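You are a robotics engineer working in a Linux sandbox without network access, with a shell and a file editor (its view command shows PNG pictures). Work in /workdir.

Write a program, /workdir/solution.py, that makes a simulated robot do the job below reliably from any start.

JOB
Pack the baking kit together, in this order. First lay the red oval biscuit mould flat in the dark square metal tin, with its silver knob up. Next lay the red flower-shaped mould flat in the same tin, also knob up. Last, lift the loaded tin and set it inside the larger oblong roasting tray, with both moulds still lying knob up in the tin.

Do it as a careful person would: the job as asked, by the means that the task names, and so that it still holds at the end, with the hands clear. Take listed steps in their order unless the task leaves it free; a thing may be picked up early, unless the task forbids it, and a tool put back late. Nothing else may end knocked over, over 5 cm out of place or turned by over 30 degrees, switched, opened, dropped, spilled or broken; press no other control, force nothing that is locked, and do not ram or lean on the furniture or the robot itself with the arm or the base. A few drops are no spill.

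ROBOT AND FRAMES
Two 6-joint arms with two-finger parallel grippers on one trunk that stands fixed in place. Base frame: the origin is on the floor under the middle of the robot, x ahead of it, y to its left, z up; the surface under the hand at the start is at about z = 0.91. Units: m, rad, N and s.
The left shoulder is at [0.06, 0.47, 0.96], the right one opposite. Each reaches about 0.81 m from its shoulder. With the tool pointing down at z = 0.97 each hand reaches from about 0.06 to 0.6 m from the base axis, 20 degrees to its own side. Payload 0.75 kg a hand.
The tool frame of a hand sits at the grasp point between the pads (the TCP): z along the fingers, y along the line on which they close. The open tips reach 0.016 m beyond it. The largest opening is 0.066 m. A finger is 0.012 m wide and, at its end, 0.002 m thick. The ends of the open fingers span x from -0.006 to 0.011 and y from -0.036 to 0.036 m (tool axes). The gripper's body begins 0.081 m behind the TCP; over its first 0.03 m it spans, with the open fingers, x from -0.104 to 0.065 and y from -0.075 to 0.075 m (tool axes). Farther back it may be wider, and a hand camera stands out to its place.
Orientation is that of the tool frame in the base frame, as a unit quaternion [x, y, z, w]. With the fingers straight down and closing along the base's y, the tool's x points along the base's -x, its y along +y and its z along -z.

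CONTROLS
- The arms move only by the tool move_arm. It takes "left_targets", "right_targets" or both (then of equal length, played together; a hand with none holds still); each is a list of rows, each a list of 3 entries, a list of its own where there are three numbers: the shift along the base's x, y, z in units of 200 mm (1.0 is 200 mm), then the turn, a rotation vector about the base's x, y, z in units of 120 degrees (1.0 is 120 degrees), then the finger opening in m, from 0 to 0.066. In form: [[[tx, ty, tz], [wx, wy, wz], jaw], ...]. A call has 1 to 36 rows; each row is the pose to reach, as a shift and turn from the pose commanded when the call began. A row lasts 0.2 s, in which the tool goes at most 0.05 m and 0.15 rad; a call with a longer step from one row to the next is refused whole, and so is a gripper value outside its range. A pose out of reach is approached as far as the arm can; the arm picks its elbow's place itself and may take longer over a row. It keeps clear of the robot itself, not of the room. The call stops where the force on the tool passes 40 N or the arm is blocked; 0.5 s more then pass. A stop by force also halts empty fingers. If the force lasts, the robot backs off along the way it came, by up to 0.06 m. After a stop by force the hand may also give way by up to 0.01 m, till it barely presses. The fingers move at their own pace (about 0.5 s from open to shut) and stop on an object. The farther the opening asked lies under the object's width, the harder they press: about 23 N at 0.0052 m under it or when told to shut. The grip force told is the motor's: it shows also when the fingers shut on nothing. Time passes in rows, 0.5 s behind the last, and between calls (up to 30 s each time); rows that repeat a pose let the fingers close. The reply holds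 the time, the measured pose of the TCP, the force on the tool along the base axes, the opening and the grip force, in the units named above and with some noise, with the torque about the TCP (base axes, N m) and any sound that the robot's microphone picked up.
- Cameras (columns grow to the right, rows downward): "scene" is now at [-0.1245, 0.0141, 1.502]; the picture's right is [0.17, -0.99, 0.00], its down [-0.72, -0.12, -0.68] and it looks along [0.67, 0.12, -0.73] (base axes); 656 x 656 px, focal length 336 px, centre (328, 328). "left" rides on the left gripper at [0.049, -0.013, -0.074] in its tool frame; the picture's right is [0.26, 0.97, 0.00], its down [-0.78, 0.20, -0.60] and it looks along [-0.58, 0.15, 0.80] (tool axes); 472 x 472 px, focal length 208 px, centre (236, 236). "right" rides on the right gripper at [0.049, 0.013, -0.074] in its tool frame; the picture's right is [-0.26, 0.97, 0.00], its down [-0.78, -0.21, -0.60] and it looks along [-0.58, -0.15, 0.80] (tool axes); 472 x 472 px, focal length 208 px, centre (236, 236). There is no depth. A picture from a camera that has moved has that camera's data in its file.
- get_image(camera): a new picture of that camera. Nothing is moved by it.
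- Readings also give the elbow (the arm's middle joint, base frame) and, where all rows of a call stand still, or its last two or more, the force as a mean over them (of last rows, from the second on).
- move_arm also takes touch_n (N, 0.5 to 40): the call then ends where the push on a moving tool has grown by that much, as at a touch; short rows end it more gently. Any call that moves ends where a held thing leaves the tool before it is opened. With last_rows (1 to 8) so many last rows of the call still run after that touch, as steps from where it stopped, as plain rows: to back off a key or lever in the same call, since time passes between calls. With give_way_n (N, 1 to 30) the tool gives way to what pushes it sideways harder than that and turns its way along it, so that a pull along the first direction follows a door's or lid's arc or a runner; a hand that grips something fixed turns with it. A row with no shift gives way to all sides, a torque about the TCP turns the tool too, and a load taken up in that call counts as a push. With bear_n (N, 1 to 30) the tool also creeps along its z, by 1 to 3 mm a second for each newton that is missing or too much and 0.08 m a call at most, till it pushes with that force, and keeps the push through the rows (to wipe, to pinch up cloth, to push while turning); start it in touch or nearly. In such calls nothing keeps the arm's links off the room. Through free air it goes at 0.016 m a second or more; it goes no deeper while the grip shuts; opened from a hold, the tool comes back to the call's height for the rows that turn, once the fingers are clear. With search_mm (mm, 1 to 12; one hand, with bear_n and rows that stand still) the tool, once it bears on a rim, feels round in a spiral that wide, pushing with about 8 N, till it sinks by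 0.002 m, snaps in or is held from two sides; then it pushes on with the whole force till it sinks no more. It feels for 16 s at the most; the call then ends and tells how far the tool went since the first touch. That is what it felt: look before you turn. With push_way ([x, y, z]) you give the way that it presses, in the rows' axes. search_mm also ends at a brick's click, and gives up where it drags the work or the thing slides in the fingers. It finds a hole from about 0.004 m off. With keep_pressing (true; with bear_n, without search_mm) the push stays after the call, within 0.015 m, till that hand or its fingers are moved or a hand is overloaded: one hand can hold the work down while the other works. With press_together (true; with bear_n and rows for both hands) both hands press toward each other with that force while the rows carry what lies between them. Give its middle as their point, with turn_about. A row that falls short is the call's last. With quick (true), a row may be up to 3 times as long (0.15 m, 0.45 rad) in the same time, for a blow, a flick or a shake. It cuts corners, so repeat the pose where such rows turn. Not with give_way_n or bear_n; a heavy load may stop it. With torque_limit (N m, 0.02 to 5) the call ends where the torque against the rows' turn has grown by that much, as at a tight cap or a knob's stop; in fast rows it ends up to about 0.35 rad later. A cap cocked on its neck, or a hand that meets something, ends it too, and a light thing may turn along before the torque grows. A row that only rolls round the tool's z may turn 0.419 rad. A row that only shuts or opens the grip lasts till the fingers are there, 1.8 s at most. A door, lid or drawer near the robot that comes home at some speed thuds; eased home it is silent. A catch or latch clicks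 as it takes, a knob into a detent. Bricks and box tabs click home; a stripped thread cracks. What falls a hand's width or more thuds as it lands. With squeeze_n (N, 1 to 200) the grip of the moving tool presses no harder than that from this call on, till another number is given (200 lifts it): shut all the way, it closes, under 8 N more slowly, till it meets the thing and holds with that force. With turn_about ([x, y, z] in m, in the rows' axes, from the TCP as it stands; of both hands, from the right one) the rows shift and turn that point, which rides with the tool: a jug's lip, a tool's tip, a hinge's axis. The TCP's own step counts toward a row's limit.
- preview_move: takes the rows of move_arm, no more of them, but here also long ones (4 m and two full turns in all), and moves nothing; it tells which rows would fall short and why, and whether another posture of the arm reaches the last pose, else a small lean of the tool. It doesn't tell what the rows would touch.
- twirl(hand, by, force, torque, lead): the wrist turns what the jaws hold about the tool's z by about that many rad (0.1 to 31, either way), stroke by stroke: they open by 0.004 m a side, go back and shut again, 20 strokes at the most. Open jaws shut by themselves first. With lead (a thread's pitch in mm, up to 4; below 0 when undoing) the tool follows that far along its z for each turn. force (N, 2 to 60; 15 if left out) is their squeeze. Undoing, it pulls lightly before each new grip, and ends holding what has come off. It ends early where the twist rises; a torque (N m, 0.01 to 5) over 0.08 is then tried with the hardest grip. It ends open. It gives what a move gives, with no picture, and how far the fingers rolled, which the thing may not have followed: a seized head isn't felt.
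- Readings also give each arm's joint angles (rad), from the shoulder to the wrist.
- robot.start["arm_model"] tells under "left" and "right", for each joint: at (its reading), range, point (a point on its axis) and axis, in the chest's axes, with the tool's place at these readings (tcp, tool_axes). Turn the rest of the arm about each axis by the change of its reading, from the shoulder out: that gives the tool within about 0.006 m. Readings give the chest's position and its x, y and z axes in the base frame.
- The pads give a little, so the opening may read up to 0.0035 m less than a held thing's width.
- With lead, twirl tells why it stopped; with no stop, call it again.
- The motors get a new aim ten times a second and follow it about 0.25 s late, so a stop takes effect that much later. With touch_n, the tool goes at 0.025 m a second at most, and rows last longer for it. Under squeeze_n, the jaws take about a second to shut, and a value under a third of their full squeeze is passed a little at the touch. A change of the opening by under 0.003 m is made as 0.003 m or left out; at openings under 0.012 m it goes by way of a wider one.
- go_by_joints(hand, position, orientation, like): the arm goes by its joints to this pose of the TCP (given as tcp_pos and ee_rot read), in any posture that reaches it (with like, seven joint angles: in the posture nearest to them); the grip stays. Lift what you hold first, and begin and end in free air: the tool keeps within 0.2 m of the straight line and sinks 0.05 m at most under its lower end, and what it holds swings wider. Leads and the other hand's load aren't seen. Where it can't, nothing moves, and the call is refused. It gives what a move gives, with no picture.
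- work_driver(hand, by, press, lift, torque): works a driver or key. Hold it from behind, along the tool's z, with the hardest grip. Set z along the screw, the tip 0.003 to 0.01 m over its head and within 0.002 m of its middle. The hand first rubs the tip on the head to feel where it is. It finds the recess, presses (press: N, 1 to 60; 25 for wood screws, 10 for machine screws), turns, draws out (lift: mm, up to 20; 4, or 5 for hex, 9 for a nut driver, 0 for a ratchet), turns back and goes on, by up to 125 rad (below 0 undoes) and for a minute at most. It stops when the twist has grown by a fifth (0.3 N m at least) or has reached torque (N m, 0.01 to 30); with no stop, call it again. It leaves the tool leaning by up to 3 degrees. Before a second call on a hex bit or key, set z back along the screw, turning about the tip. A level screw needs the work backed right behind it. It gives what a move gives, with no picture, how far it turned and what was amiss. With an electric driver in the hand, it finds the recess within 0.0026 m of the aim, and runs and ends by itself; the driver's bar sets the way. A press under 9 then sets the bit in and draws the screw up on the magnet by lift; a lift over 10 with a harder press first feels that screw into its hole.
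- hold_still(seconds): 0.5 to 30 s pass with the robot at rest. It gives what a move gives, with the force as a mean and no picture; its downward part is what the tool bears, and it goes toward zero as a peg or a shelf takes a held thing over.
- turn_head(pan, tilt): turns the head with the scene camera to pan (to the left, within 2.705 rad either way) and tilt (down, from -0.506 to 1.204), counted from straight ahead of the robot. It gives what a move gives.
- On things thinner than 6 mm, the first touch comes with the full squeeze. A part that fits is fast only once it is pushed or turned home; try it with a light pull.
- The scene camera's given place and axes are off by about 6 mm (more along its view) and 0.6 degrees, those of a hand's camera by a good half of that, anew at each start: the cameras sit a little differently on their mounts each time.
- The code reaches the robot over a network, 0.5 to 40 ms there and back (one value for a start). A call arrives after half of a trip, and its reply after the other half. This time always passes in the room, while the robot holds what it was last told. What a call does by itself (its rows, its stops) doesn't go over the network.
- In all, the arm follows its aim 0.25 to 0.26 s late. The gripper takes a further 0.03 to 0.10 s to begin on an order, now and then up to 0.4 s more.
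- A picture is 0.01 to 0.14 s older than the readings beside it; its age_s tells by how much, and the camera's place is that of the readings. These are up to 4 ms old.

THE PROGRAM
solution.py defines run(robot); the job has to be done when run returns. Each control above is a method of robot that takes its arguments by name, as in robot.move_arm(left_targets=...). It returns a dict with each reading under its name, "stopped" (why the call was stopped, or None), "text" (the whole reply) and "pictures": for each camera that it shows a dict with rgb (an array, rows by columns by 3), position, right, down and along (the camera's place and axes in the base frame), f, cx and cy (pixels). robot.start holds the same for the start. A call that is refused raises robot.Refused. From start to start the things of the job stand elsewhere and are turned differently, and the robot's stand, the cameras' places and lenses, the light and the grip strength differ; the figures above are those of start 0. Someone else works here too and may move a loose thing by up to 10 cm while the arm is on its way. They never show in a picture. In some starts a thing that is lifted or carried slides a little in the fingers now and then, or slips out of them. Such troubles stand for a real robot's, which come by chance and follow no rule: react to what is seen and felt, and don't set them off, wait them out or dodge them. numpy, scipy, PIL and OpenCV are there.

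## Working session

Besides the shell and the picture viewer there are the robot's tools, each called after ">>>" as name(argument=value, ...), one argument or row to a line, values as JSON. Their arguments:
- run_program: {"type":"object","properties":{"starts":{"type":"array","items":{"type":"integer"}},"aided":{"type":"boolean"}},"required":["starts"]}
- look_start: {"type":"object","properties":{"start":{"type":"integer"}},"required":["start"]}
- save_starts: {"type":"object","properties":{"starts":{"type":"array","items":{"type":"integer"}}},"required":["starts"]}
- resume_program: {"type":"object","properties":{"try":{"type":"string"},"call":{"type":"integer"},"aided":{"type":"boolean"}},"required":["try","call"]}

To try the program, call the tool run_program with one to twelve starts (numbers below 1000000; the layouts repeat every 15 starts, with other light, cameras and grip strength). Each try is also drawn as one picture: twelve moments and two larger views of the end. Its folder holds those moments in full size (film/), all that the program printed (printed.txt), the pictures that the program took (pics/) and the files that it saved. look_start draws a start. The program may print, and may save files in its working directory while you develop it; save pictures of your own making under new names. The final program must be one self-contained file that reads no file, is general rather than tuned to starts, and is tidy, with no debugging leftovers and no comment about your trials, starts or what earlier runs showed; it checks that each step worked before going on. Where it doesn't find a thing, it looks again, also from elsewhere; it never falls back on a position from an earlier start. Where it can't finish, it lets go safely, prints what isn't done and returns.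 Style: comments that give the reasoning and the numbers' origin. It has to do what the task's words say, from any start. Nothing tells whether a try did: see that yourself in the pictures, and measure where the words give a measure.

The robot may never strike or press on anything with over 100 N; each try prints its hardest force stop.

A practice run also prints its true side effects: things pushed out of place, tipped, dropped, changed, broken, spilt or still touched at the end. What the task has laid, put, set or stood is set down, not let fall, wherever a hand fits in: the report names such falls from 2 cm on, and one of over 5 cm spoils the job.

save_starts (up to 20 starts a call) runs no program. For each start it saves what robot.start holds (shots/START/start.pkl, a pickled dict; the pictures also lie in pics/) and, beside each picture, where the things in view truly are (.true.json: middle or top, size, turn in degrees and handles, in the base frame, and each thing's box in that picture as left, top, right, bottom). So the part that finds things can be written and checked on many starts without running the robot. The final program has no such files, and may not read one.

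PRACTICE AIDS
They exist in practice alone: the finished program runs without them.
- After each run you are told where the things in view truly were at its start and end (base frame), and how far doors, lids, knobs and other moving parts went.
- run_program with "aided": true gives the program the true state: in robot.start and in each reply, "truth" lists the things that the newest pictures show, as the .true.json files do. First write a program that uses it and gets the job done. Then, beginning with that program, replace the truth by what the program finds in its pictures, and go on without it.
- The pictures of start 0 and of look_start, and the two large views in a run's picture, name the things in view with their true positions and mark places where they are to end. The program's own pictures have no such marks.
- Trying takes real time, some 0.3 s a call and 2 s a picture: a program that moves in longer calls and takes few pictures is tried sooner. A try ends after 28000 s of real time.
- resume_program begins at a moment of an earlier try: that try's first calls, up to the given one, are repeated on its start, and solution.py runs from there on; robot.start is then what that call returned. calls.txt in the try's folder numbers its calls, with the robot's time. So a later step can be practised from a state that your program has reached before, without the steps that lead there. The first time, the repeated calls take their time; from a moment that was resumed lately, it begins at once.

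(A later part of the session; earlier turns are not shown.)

```bash
cd /workdir; cat dev/show.sh; ls runs/007_start3 runs/007_start3/film; grep -n "set_tin" runs/007_start3/debug.txt | head -1; dev/show.sh 007_start3 70 175 230
```

```text
#!/bin/bash
# show.sh run from to
awk -v a=$2 -v b=$3 '/^[0-9]+ /{n=$1} n>=a && n<=b' /workdir/runs/$1/debug.txt | sed 's/pack_mould/pm/; s/pack_tin/pt/; s/move_exactly/mx/; s/look_down_on/ldo/; s/^    / /' | cut -c1-${4:-175}
runs/007_start3:
calls.txt
debug.txt
film
film.png
log.pkl
marks.pkl
pics
printed.txt
solution.py

runs/007_start3/film:
00_0s.png
01_32s.png
02_72s.png
03_103s.png
04_139s.png
05_182s.png
06_263s.png
07_327s.png
08_347s.png
09_390s.png
10_474s.png
11_543s.png
113:61 t90 r set_tin/grip_tin/look_down_on/hover 18 by [8 329 -41] [-2.0 1.6 88.4] at [269 -263 1090] gap 65.9 F [-8 -8 -8] 
70 t98 r set_tin/grip_tin/grip/mx 2 by [-1 -1 -1] [-0.6 0.2 0.2] at [273 -207 938] gap 30.2 F [-2  3 10] 
71 t99 r set_tin/grip_tin/grip/mx 2 by [-1 -1 -1] [-0.4 0.2 0.2] at [272 -207 938] gap 30.5 F [-3  3  9] 
72 t100 r set_tin/grip_tin/grip/set_jaw 4 by [0 0 0] [0.0 0.0 0.0] at [273 -208 939] gap 3.2 F [-2  1 18] 
73 t102 r set_tin/carry_tin/mx 5 by [0 0 72] [0.0 -0.0 0.0] at [269 -216 984] gap 2.7 F [  2   2 -14] 
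74 t103 r set_tin/carry_tin/mx 2 by [4 8 27] [3.4 -2.7 -1.1] at [272 -208 1009] gap 2.7 F [  2   0 -12] 
75 PIC scene set_tin/carry_tin/overview
 fit tray 0.83 [0.78 0.97 0.65 0.98] at [438 75 909] yaw 9 tilt 0.1 moved [1 0 -1] [0.0 -0.1 -0.0] err [0 -6 -1] yaw -0.3
 fit tin 0.93 [0.81 0.98 1.    nan 0.91] at [369 -215 980] yaw -0 tilt 1.4 moved [-1 0 0] [-0.7 -0.4 1.1] err [-2 -4 0] yaw -2.0
76 t108 r set_tin/carry_tin/mx 19 by [86 276 2] [1.4 0.0 8.7] at [359 69 1014] gap 2.7 F [-16 -22 -10] 
77 PIC scene set_tin/carry_tin/overview
 fit tray 0.53 [ nan 0.97 0.39 0.93] at [437 74 909] yaw 9 tilt 0.0 moved [-1 -1 -1] [0.0 -0.0 -0.0] err [-1 -7 -1] yaw -0.3
 fit tray 0.36 [-0.07  0.58  0.65   nan] at [334 100 910] yaw 90 tilt 0.0 moved [0 0 0] [-0.0 0.0 0.2] err [-104 19 0] yaw -8.8
 fit tray 0.52 [ nan 0.31 0.56 0.64] at [375 58 908] yaw 0 tilt 0.1 moved [-3 2 -2] [-0.0 -0.0 0.2] err [-63 -23 -2] yaw -8.8
 fit tray 0.35 [0.37 0.62 0.01  nan] at [334 12 910] yaw 90 tilt 0.0 moved [0 0 0] [-0.0 -0.0 0.3] err [-104 -69 0] yaw -8.7
 fit tray 0.61 [ nan 0.97 0.49 0.93] at [438 74 907] yaw 9 tilt 0.1 moved [0 -1 -3] [0.1 -0.1 -0.1] err [0 -7 -3] yaw -0.1
 fit tray 0.77 [ nan  nan 0.74  nan] at [475 79 910] yaw 9 tilt 0.0 moved [1 -1 0] [0.0 0.0 0.0] err [37 -2 0] yaw 0.0
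 fit tin 0.02 [  nan   nan -0.12   nan   nan] at [457 77 988] yaw 8 tilt 1.7 moved [2 1 1] [0.2 0.2 -0.2] err [-2 0 2] yaw -1.0
78 t112 r set_tin/carry_tin/mx 2 by [11 0 -3] [-1.2 1.2 0.8] at [368 69 1009] gap 2.7 F [-17 -23 -10] 
79 PIC scene set_tin/carry_tin/overview
 fit tray 0.77 [ nan  nan 0.73  nan] at [474 79 910] yaw 9 tilt 0.0 moved [0 0 0] [0.0 -0.0 -0.0] err [36 -2 0] yaw -0.0
 fit tin -0.46 [  nan   nan -0.59   nan   nan] at [464 79 982] yaw 9 tilt 0.5 moved [1 0 1] [0.3 -0.3 -0.1] err [-4 0 2] yaw -0.7
80 t114 r set_tin/carry_tin/mx 4 by [2 0 -52] [0.2 0.2 -0.3] at [371 71 963] gap 2.7 F [3 4 4] 
81 t115 r set_tin/carry_tin/mx 2 by [-1 -2 -5] [-0.6 0.1 -0.1] at [370 68 954] gap 2.7 F [5 7 3] 
82 PIC scene set_tin/carry_tin/overview
 fit tray 0.50 [-0.78  0.76  1.     nan] at [474 80 910] yaw 9 tilt 0.0 moved [0 1 0] [0.0 -0.0 -0.0] err [36 -1 0] yaw -0.0
 fit tray 0.50 [ 0.91  0.25 -0.15   nan] at [594 124 911] yaw -3 tilt 0.1 moved [1 -1 1] [-0.1 -0.0 0.2] err [156 43 1] yaw -11.8
 fit tray 0.51 [ nan 0.16 0.62 0.42] at [376 57 908] yaw 0 tilt 0.1 moved [-2 1 -2] [-0.1 -0.0 0.3] err [-62 -24 -2] yaw -8.7
 fit tray 0.29 [0.09 0.11 0.51 0.12] at [375 161 908] yaw -2 tilt 0.1 moved [-3 1 -2] [-0.1 -0.0 0.8] err [-63 80 -2] yaw -11.2
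 fit tray 0.35 [-0.02  0.64  0.52 -0.03] at [336 98 907] yaw 90 tilt 0.1 moved [-6 -2 -3] [-0.0 -0.1 0.2] err [-102 17 -3] yaw -8.8
 fit tray 0.73 [0.94 0.29  nan  nan] at [595 62 910] yaw 3 tilt 0.1 moved [0 -1 0] [0.1 0.0 -0.3] err [157 -19 0] yaw -6.3
 fit tin 0.30 [ 0.93  0.52 -0.25   nan   nan] at [466 87 936] yaw 11 tilt 6.2 moved [2 10 12] [1.5 -6.2 1.8] err [-2 8 13] yaw 0.7
83 t119 r set_tin/carry_tin/mx 4 by [2 1 57] [-1.4 6.0 0.0] at [370 69 1009] gap 2.7 F [-21 -26 -11] 
84 PIC scene set_tin/carry_tin/overview
 fit tray 0.31 [0.94 0.18  nan  nan] at [595 125 910] yaw -3 tilt 0.0 moved [0 0 0] [-0.0 0.0 0.0] err [157 44 0] yaw -11.7
 fit tray 0.81 [ nan  nan 0.78  nan] at [475 80 909] yaw 9 tilt 0.0 moved [1 0 -1] [0.0 -0.0 -0.1] err [37 -1 -1] yaw -0.1
 fit tray 0.38 [ nan 0.01 0.67  nan] at [471 115 908] yaw 6 tilt 0.1 moved [-3 0 -2] [-0.1 -0.1 0.4] err [33 34 -2] yaw -2.6
 fit tray 0.28 [ nan 0.04 0.44 0.38] at [467 162 909] yaw 3 tilt 0.1 moved [-2 1 -1] [-0.0 -0.1 0.0] err [29 81 -1] yaw -6.0
 fit tray 0.36 [ 0.66  0.17 -0.05  0.55] at [627 253 912] yaw 24 tilt 0.1 moved [1 0 2] [0.0 -0.0 -0.2] err [189 172 2] yaw 14.8
 fit tray 0.37 [ nan 0.2  0.55 0.04] at [698 192 909] yaw -78 tilt 0.0 moved [-2 0 -1] [-0.0 0.0 -0.1] err [260 111 -1] yaw 2.9
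 fit tin 0.25 [  nan   nan -0.15   nan  1.  ] at [462 81 977] yaw 10 tilt 3.4 moved [-3 -6 -3] [-3.0 0.4 -0.3] err [-8 4 9] yaw 1.4
85 t124 r set_tin/carry_tin/mx 2 by [-1 -5 2] [0.4 0.4 -1.9] at [370 66 987] gap 2.7 F [23 30  2] 
86 t124 r set_tin/carry_tin/mx 2 by [-1 -2 24] [2.0 -1.8 -0.4] at [370 64 1010] gap 2.7 F [18 24  0] 
87 PIC scene set_tin/carry_tin/overview
 fit tray 0.83 [ nan  nan 0.79  nan] at [474 80 910] yaw 9 tilt 0.0 moved [0 0 0] [0.0 -0.0 -0.1] err [36 -1 0] yaw -0.2
 fit tin -0.09 [  nan   nan -0.46   nan  0.98] at [462 79 980] yaw 9 tilt 0.3 moved [-3 0 -1] [-0.4 0.1 0.3] err [-7 9 13] yaw 2.1
88 t126 r set_tin/carry_tin/mx 4 by [-1 0 -53] [-0.2 -0.1 0.1] at [369 61 962] gap 2.7 F [18 25  0] 
89 t127 r set_tin/carry_tin/mx 2 by [0 3 -4] [-0.5 0.7 -0.6] at [369 63 970] gap 2.7 F [-12 -15 -10] 
90 t128 r set_tin/carry_tin/mx 2 by [0 1 -12] [-0.7 0.4 0.8] at [369 64 970] gap 2.7 F [ -9 -10  -3] 
91 t129 r set_tin/carry_tin/mx 2 by [0 0 -12] [-0.8 0.6 0.4] at [369 64 960] gap 2.7 F [-14 -17  -4] 
92 PIC scene set_tin/carry_tin/overview
 fit tray 0.68 [-0.66   nan  0.99   nan] at [474 80 910] yaw 9 tilt 0.0 moved [0 0 0] [0.0 0.0 -0.0] err [36 0 0] yaw 0.8
 fit tray 0.54 [ 0.92  0.24 -0.     nan] at [592 119 912] yaw -0 tilt 0.0 moved [2 -1 2] [0.0 -0.0 -0.2] err [154 39 2] yaw -8.2
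 fit tray 0.34 [0.13 0.09 0.6  0.21] at [374 160 910] yaw 0 tilt 0.0 moved [0 0 0] [-0.0 0.0 0.0] err [-64 80 0] yaw -8.0
 fit tray 0.36 [-0.05  0.66  0.53  0.08] at [336 100 907] yaw 90 tilt 0.1 moved [-6 -4 -3] [-0.0 -0.0 0.2] err [-102 20 -3] yaw -7.8
 fit tray 0.50 [ nan 0.95 0.42  nan] at [438 74 908] yaw 9 tilt 0.1 moved [0 -1 -2] [0.1 -0.1 -0.1] err [0 -6 -2] yaw 0.9
 fit tray 0.29 [0.   0.65 0.07  nan] at [337 60 907] yaw 90 tilt 0.1 moved [-5 0 -3] [-0.0 -0.1 0.2] err [-101 -20 -3] yaw -7.8
 fit tin 0.48 [0.34 0.87 0.12  nan  nan] at [456 87 928] yaw 11 tilt 2.0 moved [-8 8 -4] [-2.3 0.8 2.4] err [-11 17 7] yaw 3.4
93 t133 r set_tin/carry_tin/mx 4 by [0 -1 51] [1.9 -0.4 -0.0] at [368 65 992] gap 2.7 F [ -9 -11 -12] 
94 t134 r set_tin/carry_tin/mx 2 by [0 -2 19] [1.5 -1.3 -0.1] at [371 64 995] gap 2.7 F [  4   6 -10] 
95 t135 r set_tin/carry_tin/mx 2 by [-2 -1 16] [1.2 -1.1 0.2] at [371 63 1016] gap 2.7 F [23 26  3] 
96 t136 r set_tin/carry_tin/mx 2 by [-2 0 -5] [-0.3 0.1 0.1] at [369 62 1010] gap 2.7 F [22 27  2] 
97 PIC scene set_tin/carry_tin/overview
 fit tray 0.52 [0.91 0.36  nan  nan] at [594 120 911] yaw -0 tilt 0.0 moved [0 0 1] [0.0 -0.0 -0.0] err [156 40 1] yaw -8.2
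 fit tray 0.83 [ nan  nan 0.81  nan] at [475 80 910] yaw 9 tilt 0.0 moved [1 -1 0] [0.0 -0.0 -0.1] err [37 0 0] yaw 0.9
 fit tray 0.61 [  nan   nan  0.7  -0.04] at [481 50 908] yaw 9 tilt 0.1 moved [-2 0 -2] [0.0 -0.1 -0.2] err [43 -30 -2] yaw 0.8
 fit tray 0.34 [0.99 0.2  0.42 0.09] at [701 196 907] yaw -81 tilt 0.0 moved [-1 -2 -3] [-0.0 0.0 0.0] err [263 116 -3] yaw 1.0
 fit tray 0.38 [ nan 0.05 0.66  nan] at [471 119 908] yaw 6 tilt 0.1 moved [-3 0 -2] [-0.1 -0.1 0.5] err [33 39 -2] yaw -1.5
 fit tray 0.29 [0.06 0.23 0.48 0.  ] at [691 178 910] yaw -72 tilt 0.0 moved [1 -2 0] [0.0 -0.0 -0.0] err [253 98 0] yaw 10.0
 fit tin 0.40 [ nan  nan 0.48  nan 0.32] at [454 80 976] yaw 11 tilt 2.9 moved [-1 -6 -6] [-1.9 2.6 -0.4] err [-14 12 7] yaw 3.8
98 t139 r set_tin/carry_tin/mx 2 by [-1 -1 1] [1.6 -2.5 -0.0] at [367 62 1011] gap 2.7 F [20 24  1] 
99 PIC scene set_tin/carry_tin/overview
 fit tray 0.79 [ nan  nan 0.76  nan] at [474 80 910] yaw 9 tilt 0.0 moved [0 0 0] [0.0 -0.0 -0.1] err [36 0 0] yaw 0.8
 fit tin 0.36 [ nan  nan 0.12  nan 0.68] at [455 78 983] yaw 10 tilt 0.3 moved [2 -4 1] [0.1 -0.4 -1.3] err [-11 8 9] yaw 2.0
100 t140 r set_tin/carry_tin/mx 2 by [9 2 -1] [0.3 0.1 -1.1] at [372 63 1017] gap 2.7 F [ -7  -8 -10] 
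101 t141 r set_tin/carry_tin/mx 2 by [4 1 -6] [-0.6 0.7 -0.4] at [377 64 1028] gap 2.7 F [-16 -22 -11] 
102 t142 r set_tin/carry_tin/mx 2 by [-1 1 -18] [-1.4 1.1 0.5] at [377 64 1014] gap 2.7 F [-10 -11  -5] 
103 PIC scene set_tin/carry_tin/overview
 fit tray 0.77 [ nan 1.   0.72  nan] at [474 80 910] yaw 9 tilt 0.0 moved [0 0 0] [0.0 -0.0 -0.0] err [36 0 0] yaw 0.9
 fit tin 0.59 [ nan  nan 0.48  nan 0.8 ] at [466 78 987] yaw 8 tilt 0.8 moved [0 0 1] [0.1 -0.4 -0.1] err [-10 8 9] yaw 1.5
104 t144 r set_tin/carry_tin/mx 2 by [-1 0 -4] [-0.4 0.7 0.4] at [376 63 1007] gap 2.7 F [-18 -20 -10] 
105 PIC scene set_tin/carry_tin/overview
 fit tray 0.82 [ nan  nan 0.79  nan] at [474 80 910] yaw 9 tilt 0.0 moved [0 0 0] [0.0 -0.0 -0.0] err [36 0 0] yaw 0.8
 fit tin 0.25 [ nan  nan 0.14  nan 0.34] at [462 79 978] yaw 9 tilt 0.6 moved [-1 2 0] [-0.1 -0.2 0.1] err [-12 10 9] yaw 2.2
106 t145 r set_tin/carry_tin/mx 4 by [1 1 -50] [0.5 -0.4 -0.2] at [376 64 963] gap 2.7 F [3 4 4] 
107 t146 r set_tin/carry_tin/mx 2 by [0 0 -5] [-0.4 0.3 -0.2] at [377 63 958] gap 2.7 F [-5 -8  0] 
108 PIC scene set_tin/carry_tin/overview
 fit tray 0.58 [-0.74   nan  1.     nan] at [474 80 910] yaw 9 tilt 0.0 moved [0 0 0] [0.0 -0.0 -0.0] err [36 0 0] yaw 0.8
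 fit tray 0.35 [0.17 0.08 0.59 0.34] at [374 163 910] yaw -0 tilt 0.0 moved [0 -1 0] [0.0 0.0 -0.1] err [-64 83 0] yaw -8.1
 fit tray 0.51 [0.91 0.18  nan  nan] at [594 119 910] yaw -0 tilt 0.0 moved [0 -1 0] [0.0 -0.0 -0.1] err [156 39 0] yaw -8.1
 fit tray 0.35 [-0.05  0.64  0.52 -0.02] at [336 99 907] yaw 90 tilt 0.1 moved [-6 -5 -3] [-0.0 -0.1 0.3] err [-102 19 -3] yaw -7.7
 fit tray 0.64 [0.88 0.29  nan  nan] at [592 104 912] yaw 6 tilt 0.1 moved [0 4 2] [0.1 -0.0 -0.0] err [154 24 2] yaw -2.0
 fit tray 0.51 [ nan 0.95 0.43  nan] at [438 74 908] yaw 9 tilt 0.1 moved [0 -1 -2] [0.1 -0.1 -0.2] err [0 -6 -2] yaw 0.8
 fit tin 0.47 [ 0.22  0.94  0.38   nan -0.03] at [460 89 928] yaw 11 tilt 0.8 moved [-5 10 -2] [-1.0 0.6 2.0] err [-13 18 5] yaw 3.2
109 t150 r set_tin/carry_tin/mx 4 by [0 0 53] [0.8 -0.1 -0.0] at [375 63 991] gap 2.7 F [-1 -1 -7] 
110 t152 r set_tin/carry_tin/mx 2 by [1 0 20] [1.6 -1.6 0.3] at [378 65 1001] gap 2.7 F [ 4  6 -7] 
111 t152 r set_tin/carry_tin/mx 2 by [-1 -2 10] [0.6 -0.7 0.1] at [378 65 1006] gap 2.7 F [ 6  9 -9] 
112 PIC scene set_tin/carry_tin/overview
 fit tray 0.58 [0.91 0.39  nan  nan] at [595 119 910] yaw -0 tilt 0.0 moved [0 0 0] [-0.0 -0.0 0.0] err [157 39 0] yaw -8.1
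 fit tray 0.79 [ nan  nan 0.76  nan] at [476 80 908] yaw 9 tilt 0.1 moved [-1 -1 -2] [0.0 -0.0 -0.1] err [38 0 -2] yaw 0.9
 fit tray 0.59 [  nan   nan  0.69 -0.05] at [481 50 909] yaw 9 tilt 0.0 moved [-2 0 -1] [0.0 -0.0 -0.2] err [43 -30 -1] yaw 0.8
 fit tray 0.43 [ nan 0.03 0.67  nan] at [472 111 908] yaw 6 tilt 0.1 moved [-2 0 -2] [-0.1 -0.1 0.4] err [34 31 -2] yaw -1.6
 fit tray 0.32 [0.96 0.01 0.52 0.04] at [707 193 909] yaw -78 tilt 0.0 moved [-1 -1 -1] [-0.0 0.0 -0.0] err [269 113 -1] yaw 4.0
 fit tray 0.23 [0.35 0.04 0.36 0.2 ] at [469 173 908] yaw 3 tilt 0.1 moved [-4 0 -2] [0.0 -0.1 -0.0] err [31 93 -2] yaw -5.0
 fit tin 0.35 [0.24  nan 0.5   nan 0.26] at [457 87 969] yaw 11 tilt 5.3 moved [-4 -3 -8] [-3.3 3.8 0.1] err [-19 15 0] yaw 3.3
113 t156 r set_tin/carry_tin/mx 2 by [-2 -2 5] [3.4 -4.0 -0.0] at [379 62 1015] gap 2.7 F [20 23  2] 
114 t157 r set_tin/carry_tin/mx 2 by [-3 1 -4] [-0.0 0.0 0.0] at [374 62 1012] gap 2.7 F [20 24  0] 
115 PIC scene set_tin/carry_tin/overview
 fit tray 0.73 [nan nan 0.7 nan] at [474 80 910] yaw 9 tilt 0.0 moved [0 0 0] [0.0 -0.0 -0.0] err [36 0 0] yaw 0.8
 fit tray 0.56 [ nan 0.27 0.64 0.56] at [376 57 908] yaw 0 tilt 0.1 moved [-2 1 -2] [-0.1 -0.0 0.3] err [-62 -23 -2] yaw -7.7
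 fit tray 0.39 [-0.02  0.64  0.6    nan] at [336 98 907] yaw 90 tilt 0.1 moved [-6 -2 -3] [-0.0 -0.1 0.2] err [-102 18 -3] yaw -7.8
 fit tray 0.62 [ nan 0.96 0.52 0.93] at [438 74 908] yaw 9 tilt 0.1 moved [0 -1 -2] [0.1 -0.1 -0.1] err [0 -6 -2] yaw 0.9
 fit tray 0.27 [ nan 0.12 0.5  0.02] at [375 157 908] yaw -2 tilt 0.1 moved [-3 1 -2] [-0.1 -0.0 0.7] err [-63 77 -2] yaw -10.3
 fit tray 0.73 [nan nan 0.7 nan] at [476 80 908] yaw 9 tilt 0.1 moved [-2 -2 -2] [0.1 -0.0 -0.2] err [38 0 -2] yaw 0.8
 fit tin 0.44 [-0.39  0.79  0.47   nan  0.23] at [459 82 984] yaw 10 tilt 0.4 moved [5 -5 2] [0.4 -0.3 -1.4] err [-13 10 3] yaw 2.0
116 t162 r set_tin/carry_tin/mx 5 by [-75 -10 -1] [-0.3 0.3 -9.7] at [300 53 1018] gap 2.7 F [14 20 -2] 
117 t163 r set_tin/carry_tin/mx 2 by [0 0 -7] [0.2 1.5 -0.2] at [296 53 1014] gap 2.7 F [ 9 17  0] 
118 PIC scene set_tin/carry_tin/overview
 fit tray 0.46 [  nan -0.36  0.65   nan] at [374 57 910] yaw 0 tilt 0.0 moved [0 0 0] [-0.0 0.0 0.1] err [-64 -23 0] yaw -7.6
 fit tray 0.47 [0.36 0.68 0.1   nan] at [335 9 909] yaw 90 tilt 0.0 moved [-3 1 -1] [-0.0 -0.0 0.3] err [-103 -71 -1] yaw -7.7
 fit tray 0.26 [-0.    0.67 -0.06 -0.13] at [336 189 907] yaw 90 tilt 0.1 moved [-6 1 -3] [0.0 -0.1 -0.1] err [-102 109 -3] yaw -8.1
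 fit tray 0.32 [0.09 0.06 0.6  0.11] at [375 155 908] yaw -0 tilt 0.0 moved [-3 -1 -2] [0.0 -0.0 -0.0] err [-63 75 -2] yaw -8.0
 fit tray 0.28 [0.01 0.01 0.64 0.01] at [375 189 909] yaw -0 tilt 0.1 moved [-3 1 -1] [0.0 -0.1 -0.2] err [-63 109 -1] yaw -8.2
 fit tray 0.41 [  nan -0.01  0.61  0.01] at [376 -4 909] yaw 2 tilt 0.1 moved [-2 0 -1] [0.1 -0.0 -0.7] err [-62 -84 -1] yaw -5.7
 fit tin 0.35 [ nan 0.28 0.52  nan  nan] at [391 55 988] yaw -1 tilt 0.9 moved [5 -2 2] [0.4 -0.1 -0.9] err [-3 9 1] yaw 1.1
119 t167 r set_tin/carry_tin/mx 4 by [-3 0 -56] [-0.8 0.3 1.2] at [294 52 987] gap 3.0 F [1 4 8] 
120 t168 r set_tin/carry_tin/mx 2 by [-1 2 -29] [-2.3 1.5 -0.0] at [300 53 972] gap 2.7 F [ 1 -2 15] 
121 t169 r set_tin/carry_tin/mx 2 by [-7 1 -14] [-2.1 0.6 0.8] at [300 53 971] gap 2.7 F [ 4 -8 20] 
122 t170 r set_tin/carry_tin/mx 2 by [-7 1 -13] [-1.6 0.7 1.4] at [300 53 971] gap 2.7 F [ -1 -16  24] 
123 t171 r set_tin/carry_tin/mx 2 by [-7 0 -13] [-1.2 1.0 0.6] at [299 54 971] gap 2.7 F [  2 -20  29] 
PRINT Setback: the right hand stays 14 mm off its aim.
124 t172 r let_go/rise/mx 3 by [0 0 35] [0.0 0.0 0.0] at [274 53 950] gap 3.0 F [-2 -8  2] 
125 t173 r let_go/rise/mx 4 by [25 1 57] [6.1 -3.6 -2.5] at [292 54 969] gap 2.7 F [  0   1 -12] 
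126 t174 r let_go/rise/mx 3 by [7 0 37] [3.7 -1.9 -0.9] at [302 55 1005] gap 2.7 F [  0   2 -12] 
127 t178 r let_go 17 by [-29 -263 2] [-7.9 0.6 2.8] at [276 -206 1038] gap 2.7 F [10 10 -2] 
128 t181 r let_go/set_down/mx 9 by [-3 -2 -90] [-2.8 0.7 0.0] at [270 -211 957] gap 2.7 F [ 1 -2  5] 
129 t182 r let_go/set_down/mx 2 by [2 3 -8] [-0.9 0.9 -0.4] at [271 -210 945] gap 2.7 F [-4 -5 -1] 
130 t183 r let_go/set_down 3 by [2 2 -17] [0.2 -0.3 -0.1] at [276 -204 940] gap 2.7 F [ 1 -5 17] 
131 t184 r let_go/set_down/set_jaw 4 by [0 0 0] [0.0 0.0 0.0] at [275 -203 938] gap 22.7 F [-2 -2 10] 
132 t186 r let_go/set_down/rise/mx 6 by [0 0 82] [0.0 0.0 0.0] at [273 -206 1001] gap 22.7 F [  2   1 -10] 
133 t187 r let_go/set_down/rise/mx 2 by [3 3 18] [1.8 -2.1 -0.1] at [276 -204 1020] gap 22.7 F [  0   3 -10] 
134 t192 r survey/park 20 by [-16 -386 100] [-23.2 31.8 -89.4] at [261 -586 1132] gap 22.7 F [ -6   4 -12] 
136 PIC scene survey/overview
 fit tray 0.68 [0.55 0.94 0.44 0.89] at [445 56 903] yaw 2 tilt 0.5 moved [2 1 -7] [-0.2 -0.5 -1.4] err [41 -6 -7] yaw -0.4
 fit tray 0.71 [-0.08  0.99  0.93  0.98] at [406 55 905] yaw 1 tilt 0.1 moved [32 -1 -5] [-0.1 -0.0 1.2] err [2 -7 -5] yaw -0.8
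 fit tray 0.50 [0.69 0.73 0.07 0.46] at [332 -261 915] yaw 90 tilt 0.6 moved [-6 -1 5] [0.2 -0.6 0.0] err [-72 -323 5] yaw -2.0
 fit tray 0.52 [ 0.99  0.59 -0.06  0.52] at [350 4 936] yaw 91 tilt 1.0 moved [12 -4 26] [0.0 -1.0 1.1] err [-54 -58 26] yaw -0.9
 fit tray 0.51 [0.47 0.68 0.43 0.5 ] at [472 -174 904] yaw 3 tilt 0.1 moved [4 -3 -6] [0.1 0.1 -2.5] err [68 -236 -6] yaw 1.5
 fit tin 0.99 [1.   1.   0.97 0.99] at [376 -204 907] yaw 4 tilt 0.1 moved [0 0 -3] [-0.1 0.1 0.9] err [-1 -5 -3] yaw -0.1
 fit tin 0.69 [0.92 0.37 0.82 0.65] at [669 94 910] yaw -0 tilt 0.7 moved [-1 2 0] [-0.0 -0.7 -0.2] err [292 293 0] yaw -4.2
 fit tin 0.43 [ 0.63  0.61  0.54 -0.08] at [313 -202 914] yaw 89 tilt 0.3 moved [-6 0 4] [-0.0 -0.3 2.2] err [-64 -3 4] yaw -4.8
 fit tin 0.99 [1.   1.   0.97 0.99] at [374 -202 910] yaw 4 tilt 0.3 moved [0 -41 0] [0.2 0.3 -1.6] err [-3 -3 0] yaw 0.4
 fit tin 0.49 [0.34 0.39 0.31 0.86] at [667 -70 911] yaw 85 tilt 0.6 moved [-1 1 1] [-0.5 -0.3 0.5] err [290 129 1] yaw -9.5
 mould o4.11 f4.28 up 1 at [410 -190 912] tilt 0.3 flow err [12 27 -2]
137 t199 r survey/search_by_hand/hover 13 by [82 358 -42] [1.1 1.7 39.6] at [345 -231 1087] gap 65.9 F [-11  -9 -10] 
138 PIC right survey/search_by_hand/look
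 mould o3.78 f3.84 up 0 at [383 -180 940] tilt 7.7 oval err [-24 -27 26]
139 t202 r survey/search_by_hand/park 13 by [-85 -358 33] [0.4 -0.2 -40.2] at [259 -590 1121] gap 65.9 F [ -7   5 -11] 
140 t203 l survey/search_by_hand/hover/measure_mount 2 by [0 0 0] [1.4 0.0 0.0] at [258 592 1125] gap 65.9 F [-1  1  0] 
141 PIC left survey/search_by_hand/hover/measure_mount
142 t205 l survey/search_by_hand/hover/measure_mount 6 by [0 0 0] [0.5 -0.2 28.6] at [260 593 1125] gap 65.9 F [ 2  1 -1] 
143 PIC left survey/search_by_hand/hover/measure_mount
144 t209 l survey/search_by_hand/hover 18 by [110 -500 -37] [-1.0 -2.8 -79.0] at [371 92 1085] gap 65.9 F [-14  19 -11] 
145 PIC left survey/search_by_hand/look
146 t214 l survey/search_by_hand/park 18 by [-110 498 35] [1.1 3.0 50.2] at [258 588 1125] gap 65.9 F [ -6  -5 -10] 
147 t217 r survey/search_by_hand/hover 15 by [233 359 -38] [1.1 -5.2 28.7] at [492 -230 1082] gap 65.9 F [-21 -12 -13] 
148 PIC right survey/search_by_hand/look
 mould o1.74 f0.24 up 1 at [397 -203 913] tilt 3.4 flow err [-1 14 -1]
 mould o0.60 f1.87 up 1 at [405 -138 915] tilt 3.0 oval err [-2 15 1]
149 t221 r survey/search_by_hand/park 15 by [-231 -360 38] [-1.2 5.0 -28.4] at [264 -591 1124] gap 65.9 F [10 -5  6] 
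150 t226 r survey/inspect_load/ldo/hover 20 by [79 576 -53] [10.1 -14.1 40.4] at [342 -15 1067] gap 65.9 F [-12 -18  -9] 
151 PIC right survey/inspect_load/ldo/look
 fit tray 0.70 [0.85 0.46 0.83 0.57] at [396 74 922] yaw 3 tilt 1.5 moved [-6 20 12] [-0.2 -1.5 2.0] err [-8 12 12] yaw 1.2
152 t228 r survey/inspect_load/hover 6 by [52 -137 38] [-13.5 8.3 2.8] at [393 -145 1095] gap 65.9 F [ -8  -6 -10] 
153 PIC right survey/inspect_load/look
 mould o1.93 f0.46 up 1 at [395 -218 896] tilt 5.8 flow err [-3 -1 -18]
 mould o0.54 f2.01 up 1 at [405 -154 902] tilt 3.7 oval err [-2 -1 -12]
 fit tin 0.46 [ 0.98 -0.11  0.75  0.44] at [377 -192 892] yaw 6 tilt 6.7 moved [-24 -6 -7] [1.0 0.3 -30.6] err [0 7 -18] yaw 1.7
 fit tin 0.97 [0.99 0.93 0.99 0.98] at [374 -200 897] yaw 3 tilt 1.9 moved [0 3 -13] [1.8 0.6 -0.7] err [-3 -1 -13] yaw -0.8
154 t232 r survey/inspect_load/park 16 by [-132 -445 25] [-0.0 -0.1 -44.0] at [260 -594 1129] gap 65.9 F [-3  4 -9] 
155 t237 r set_tin/grip_tin/ldo/hover 19 by [17 344 -52] [-1.4 0.6 93.0] at [276 -254 1081] gap 65.9 F [-9 -9 -6] 
156 PIC right set_tin/grip_tin/ldo/look
 fit tin 0.86 [0.95 0.99 0.57 0.98] at [370 -177 911] yaw 4 tilt 4.9 moved [-4 23 14] [3.1 -0.2 1.3] err [-7 22 1] yaw 0.5
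157 t238 r set_tin/grip_tin 6 by [-4 55 -87] [27.7 -4.5 2.6] at [273 -195 991] gap 30.0 F [9 9 2] 
158 t240 r set_tin/grip_tin/mx 2 by [-1 -3 -14] [0.9 -0.4 -0.1] at [271 -198 977] gap 30.0 F [9 9 3] 
159 PIC scene set_tin/grip_tin/follow_pans/overview
 fit tray 0.72 [-0.07  0.99  0.94  0.96] at [403 55 909] yaw 1 tilt 0.0 moved [2 0 -1] [-0.0 0.0 0.0] err [-1 -7 -1] yaw -0.8
 fit tray 0.69 [0.55 0.95 0.47 0.87] at [443 56 906] yaw 2 tilt 0.1 moved [0 1 -4] [-0.0 -0.1 -0.9] err [39 -6 -4] yaw 0.1
 fit tray 0.73 [-0.02  0.99  0.94  0.98] at [404 55 906] yaw 1 tilt 0.1 moved [6 -1 -4] [-0.1 0.0 0.9] err [0 -7 -4] yaw -1.1
 fit tray 0.41 [0.9  0.47 0.08 0.17] at [335 11 909] yaw 90 tilt 0.1 moved [-3 -1 -1] [0.0 -0.1 0.4] err [-69 -51 -1] yaw -1.6
 fit tray 0.37 [ 0.11 -0.42  0.98  0.71] at [368 13 907] yaw -88 tilt 0.1 moved [-6 1 -3] [0.0 -0.1 -0.6] err [-36 -49 -3] yaw 0.4
 fit tray 0.41 [ 0.84  0.48 -0.12  0.24] at [334 -7 911] yaw 90 tilt 0.1 moved [0 5 1] [0.0 -0.1 0.4] err [-70 -69 1] yaw -1.6
 fit tin 0.88 [0.92 0.98 0.99  nan 0.71] at [378 -203 901] yaw 3 tilt 2.0 moved [4 -3 4] [0.0 -0.0 -0.0] err [1 -4 -9] yaw -0.9
160 t244 r set_tin/grip_tin/grip 4 by [0 0 -33] [-0.3 -0.0 -0.1] at [272 -199 952] gap 30.0 F [2 0 7] 
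161 t245 r set_tin/grip_tin/grip/mx 2 by [-1 2 -17] [-1.1 1.1 0.1] at [272 -199 937] gap 30.0 F [-2 -4 11] 
162 t246 r set_tin/grip_tin/grip/mx 2 by [-1 1 -2] [-0.3 0.4 0.2] at [272 -198 937] gap 30.0 F [ -7 -13  12] 
163 t246 r set_tin/grip_tin/grip/mx 2 by [-1 1 -2] [-0.3 0.5 0.3] at [273 -197 937] gap 30.0 F [ -9 -14  16] 
164 t247 r set_tin/grip_tin/grip/mx 2 by [-1 0 -2] [-0.4 0.4 0.2] at [273 -196 937] gap 30.0 F [-11 -14  15] 
165 t248 r set_tin/grip_tin/grip/mx 2 by [-2 -2 -2] [-0.3 0.4 -0.3] at [273 -196 936] gap 30.0 F [ -7 -10  16] 
166 t249 r set_tin/grip_tin/grip/set_jaw 4 by [0 0 0] [0.0 0.0 0.0] at [272 -194 939] gap 4.3 F [-2 -3  2] stopped in row 1 (right hand): the force on the tool passed its limit at 40 N (the readings are from after the stop); the c
PRINT Setback: the right arm stopped: stopped in row 1 (right hand): the force on the tool passed its limit at 40 N (the readings are from after the stop); the commanded pose is now the measured one.
167 t250 r let_go/set_down/mx 2 by [-1 -3 8] [-0.4 -0.4 0.5] at [271 -196 939] gap 3.0 F [ 1  3 -9] 
168 t251 r let_go/set_down/mx 2 by [1 -1 7] [0.0 -1.0 0.4] at [272 -200 940] gap 3.0 F [  2   1 -14] 
169 t252 r let_go/set_down/mx 2 by [0 3 6] [1.2 -0.4 -0.3] at [271 -198 946] gap 3.0 F [  5   4 -10] 
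170 t253 r let_go/set_down 4 by [1 0 -20] [0.0 -0.4 0.1] at [274 -195 942] gap 3.0 F [ 2 -1  7] 
171 t255 r let_go/set_down/set_jaw 4 by [0 0 0] [0.0 0.0 0.0] at [274 -194 941] gap 24.0 F [4 0 5] 
172 t256 r let_go/set_down/rise/mx 6 by [0 0 88] [0.0 0.0 0.0] at [274 -195 1018] gap 24.0 F [  1   2 -10] 
173 t257 r let_go/set_down/rise/mx 2 by [0 1 11] [1.2 -1.1 -0.0] at [275 -193 1030] gap 24.0 F [ 2  3 -6] 
174 t262 r survey/park 20 by [-15 -397 90] [-17.8 29.4 -93.8] at [259 -588 1130] gap 24.0 F [ -8   5 -12] 
```

```bash
cd /workdir; cat dev/zoom.py dev/marks.py; python dev/zoom.py runs/007_start3 75 77 82 136
```

```text
import sys,pickle,cv2,numpy as np
sys.path.insert(0,'dev'); from viz import *
log=pickle.load(open(sys.argv[1]+'/log.pkl','rb')); ims=[]
for n in map(int,sys.argv[2:]):
    (c,p),=log[n][2]['pictures'].items(); im=cv2.imdecode(p['rgb'],1)
    if c=='scene':
        for k in range(n,-1,-1):
            t=[t for t in log[k][2].get('truth') or [] if t['name']=='brownie tray']
            if t: break
        u=proj(p,(t[0].get('centre') or t[0]['top']) if t else [.38,.1,.93])[0].astype(int)
        im=cv2.resize(im[u[1]-95:u[1]+95,u[0]-118:u[0]+118],None,fx=2.5,fy=2.5,interpolation=cv2.INTER_CUBIC)
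    im=(255*(im/255.)**.6).astype(np.uint8); cv2.putText(im,str(n),(5,22),0,.8,(255,255,0),2); ims.append(im)
sheet(ims,2 if len(ims)<=4 else 3,'/tmp/a.png')
import sys,pickle,cv2,numpy as np
d=pickle.load(open(sys.argv[1]+'/marks.pkl','rb')); ns=[int(a) for a in sys.argv[2:]] or sorted(d)
ims=[]
for n in ns:
    im=cv2.imdecode(d[n],1)
    if im.shape[0]>600: im=cv2.resize(im[170:460,130:530],None,fx=1.18,fy=1.18); im=np.pad(im,((0,472-im.shape[0]),(0,0),(0,0)))
    im=(255*(im/255.)**.7).astype(np.uint8); cv2.putText(im,str(n),(5,22),0,.8,(0,255,255),2); ims.append(im[:472,:472])
c=min(4,len(ims)) if len(ims)!=4 else 2
while len(ims)%c: ims.append(ims[0]*0)
cv2.imwrite('/tmp/a.png',np.vstack([np.hstack(ims[i:i+c]) for i in range(0,len(ims),c)]))
```

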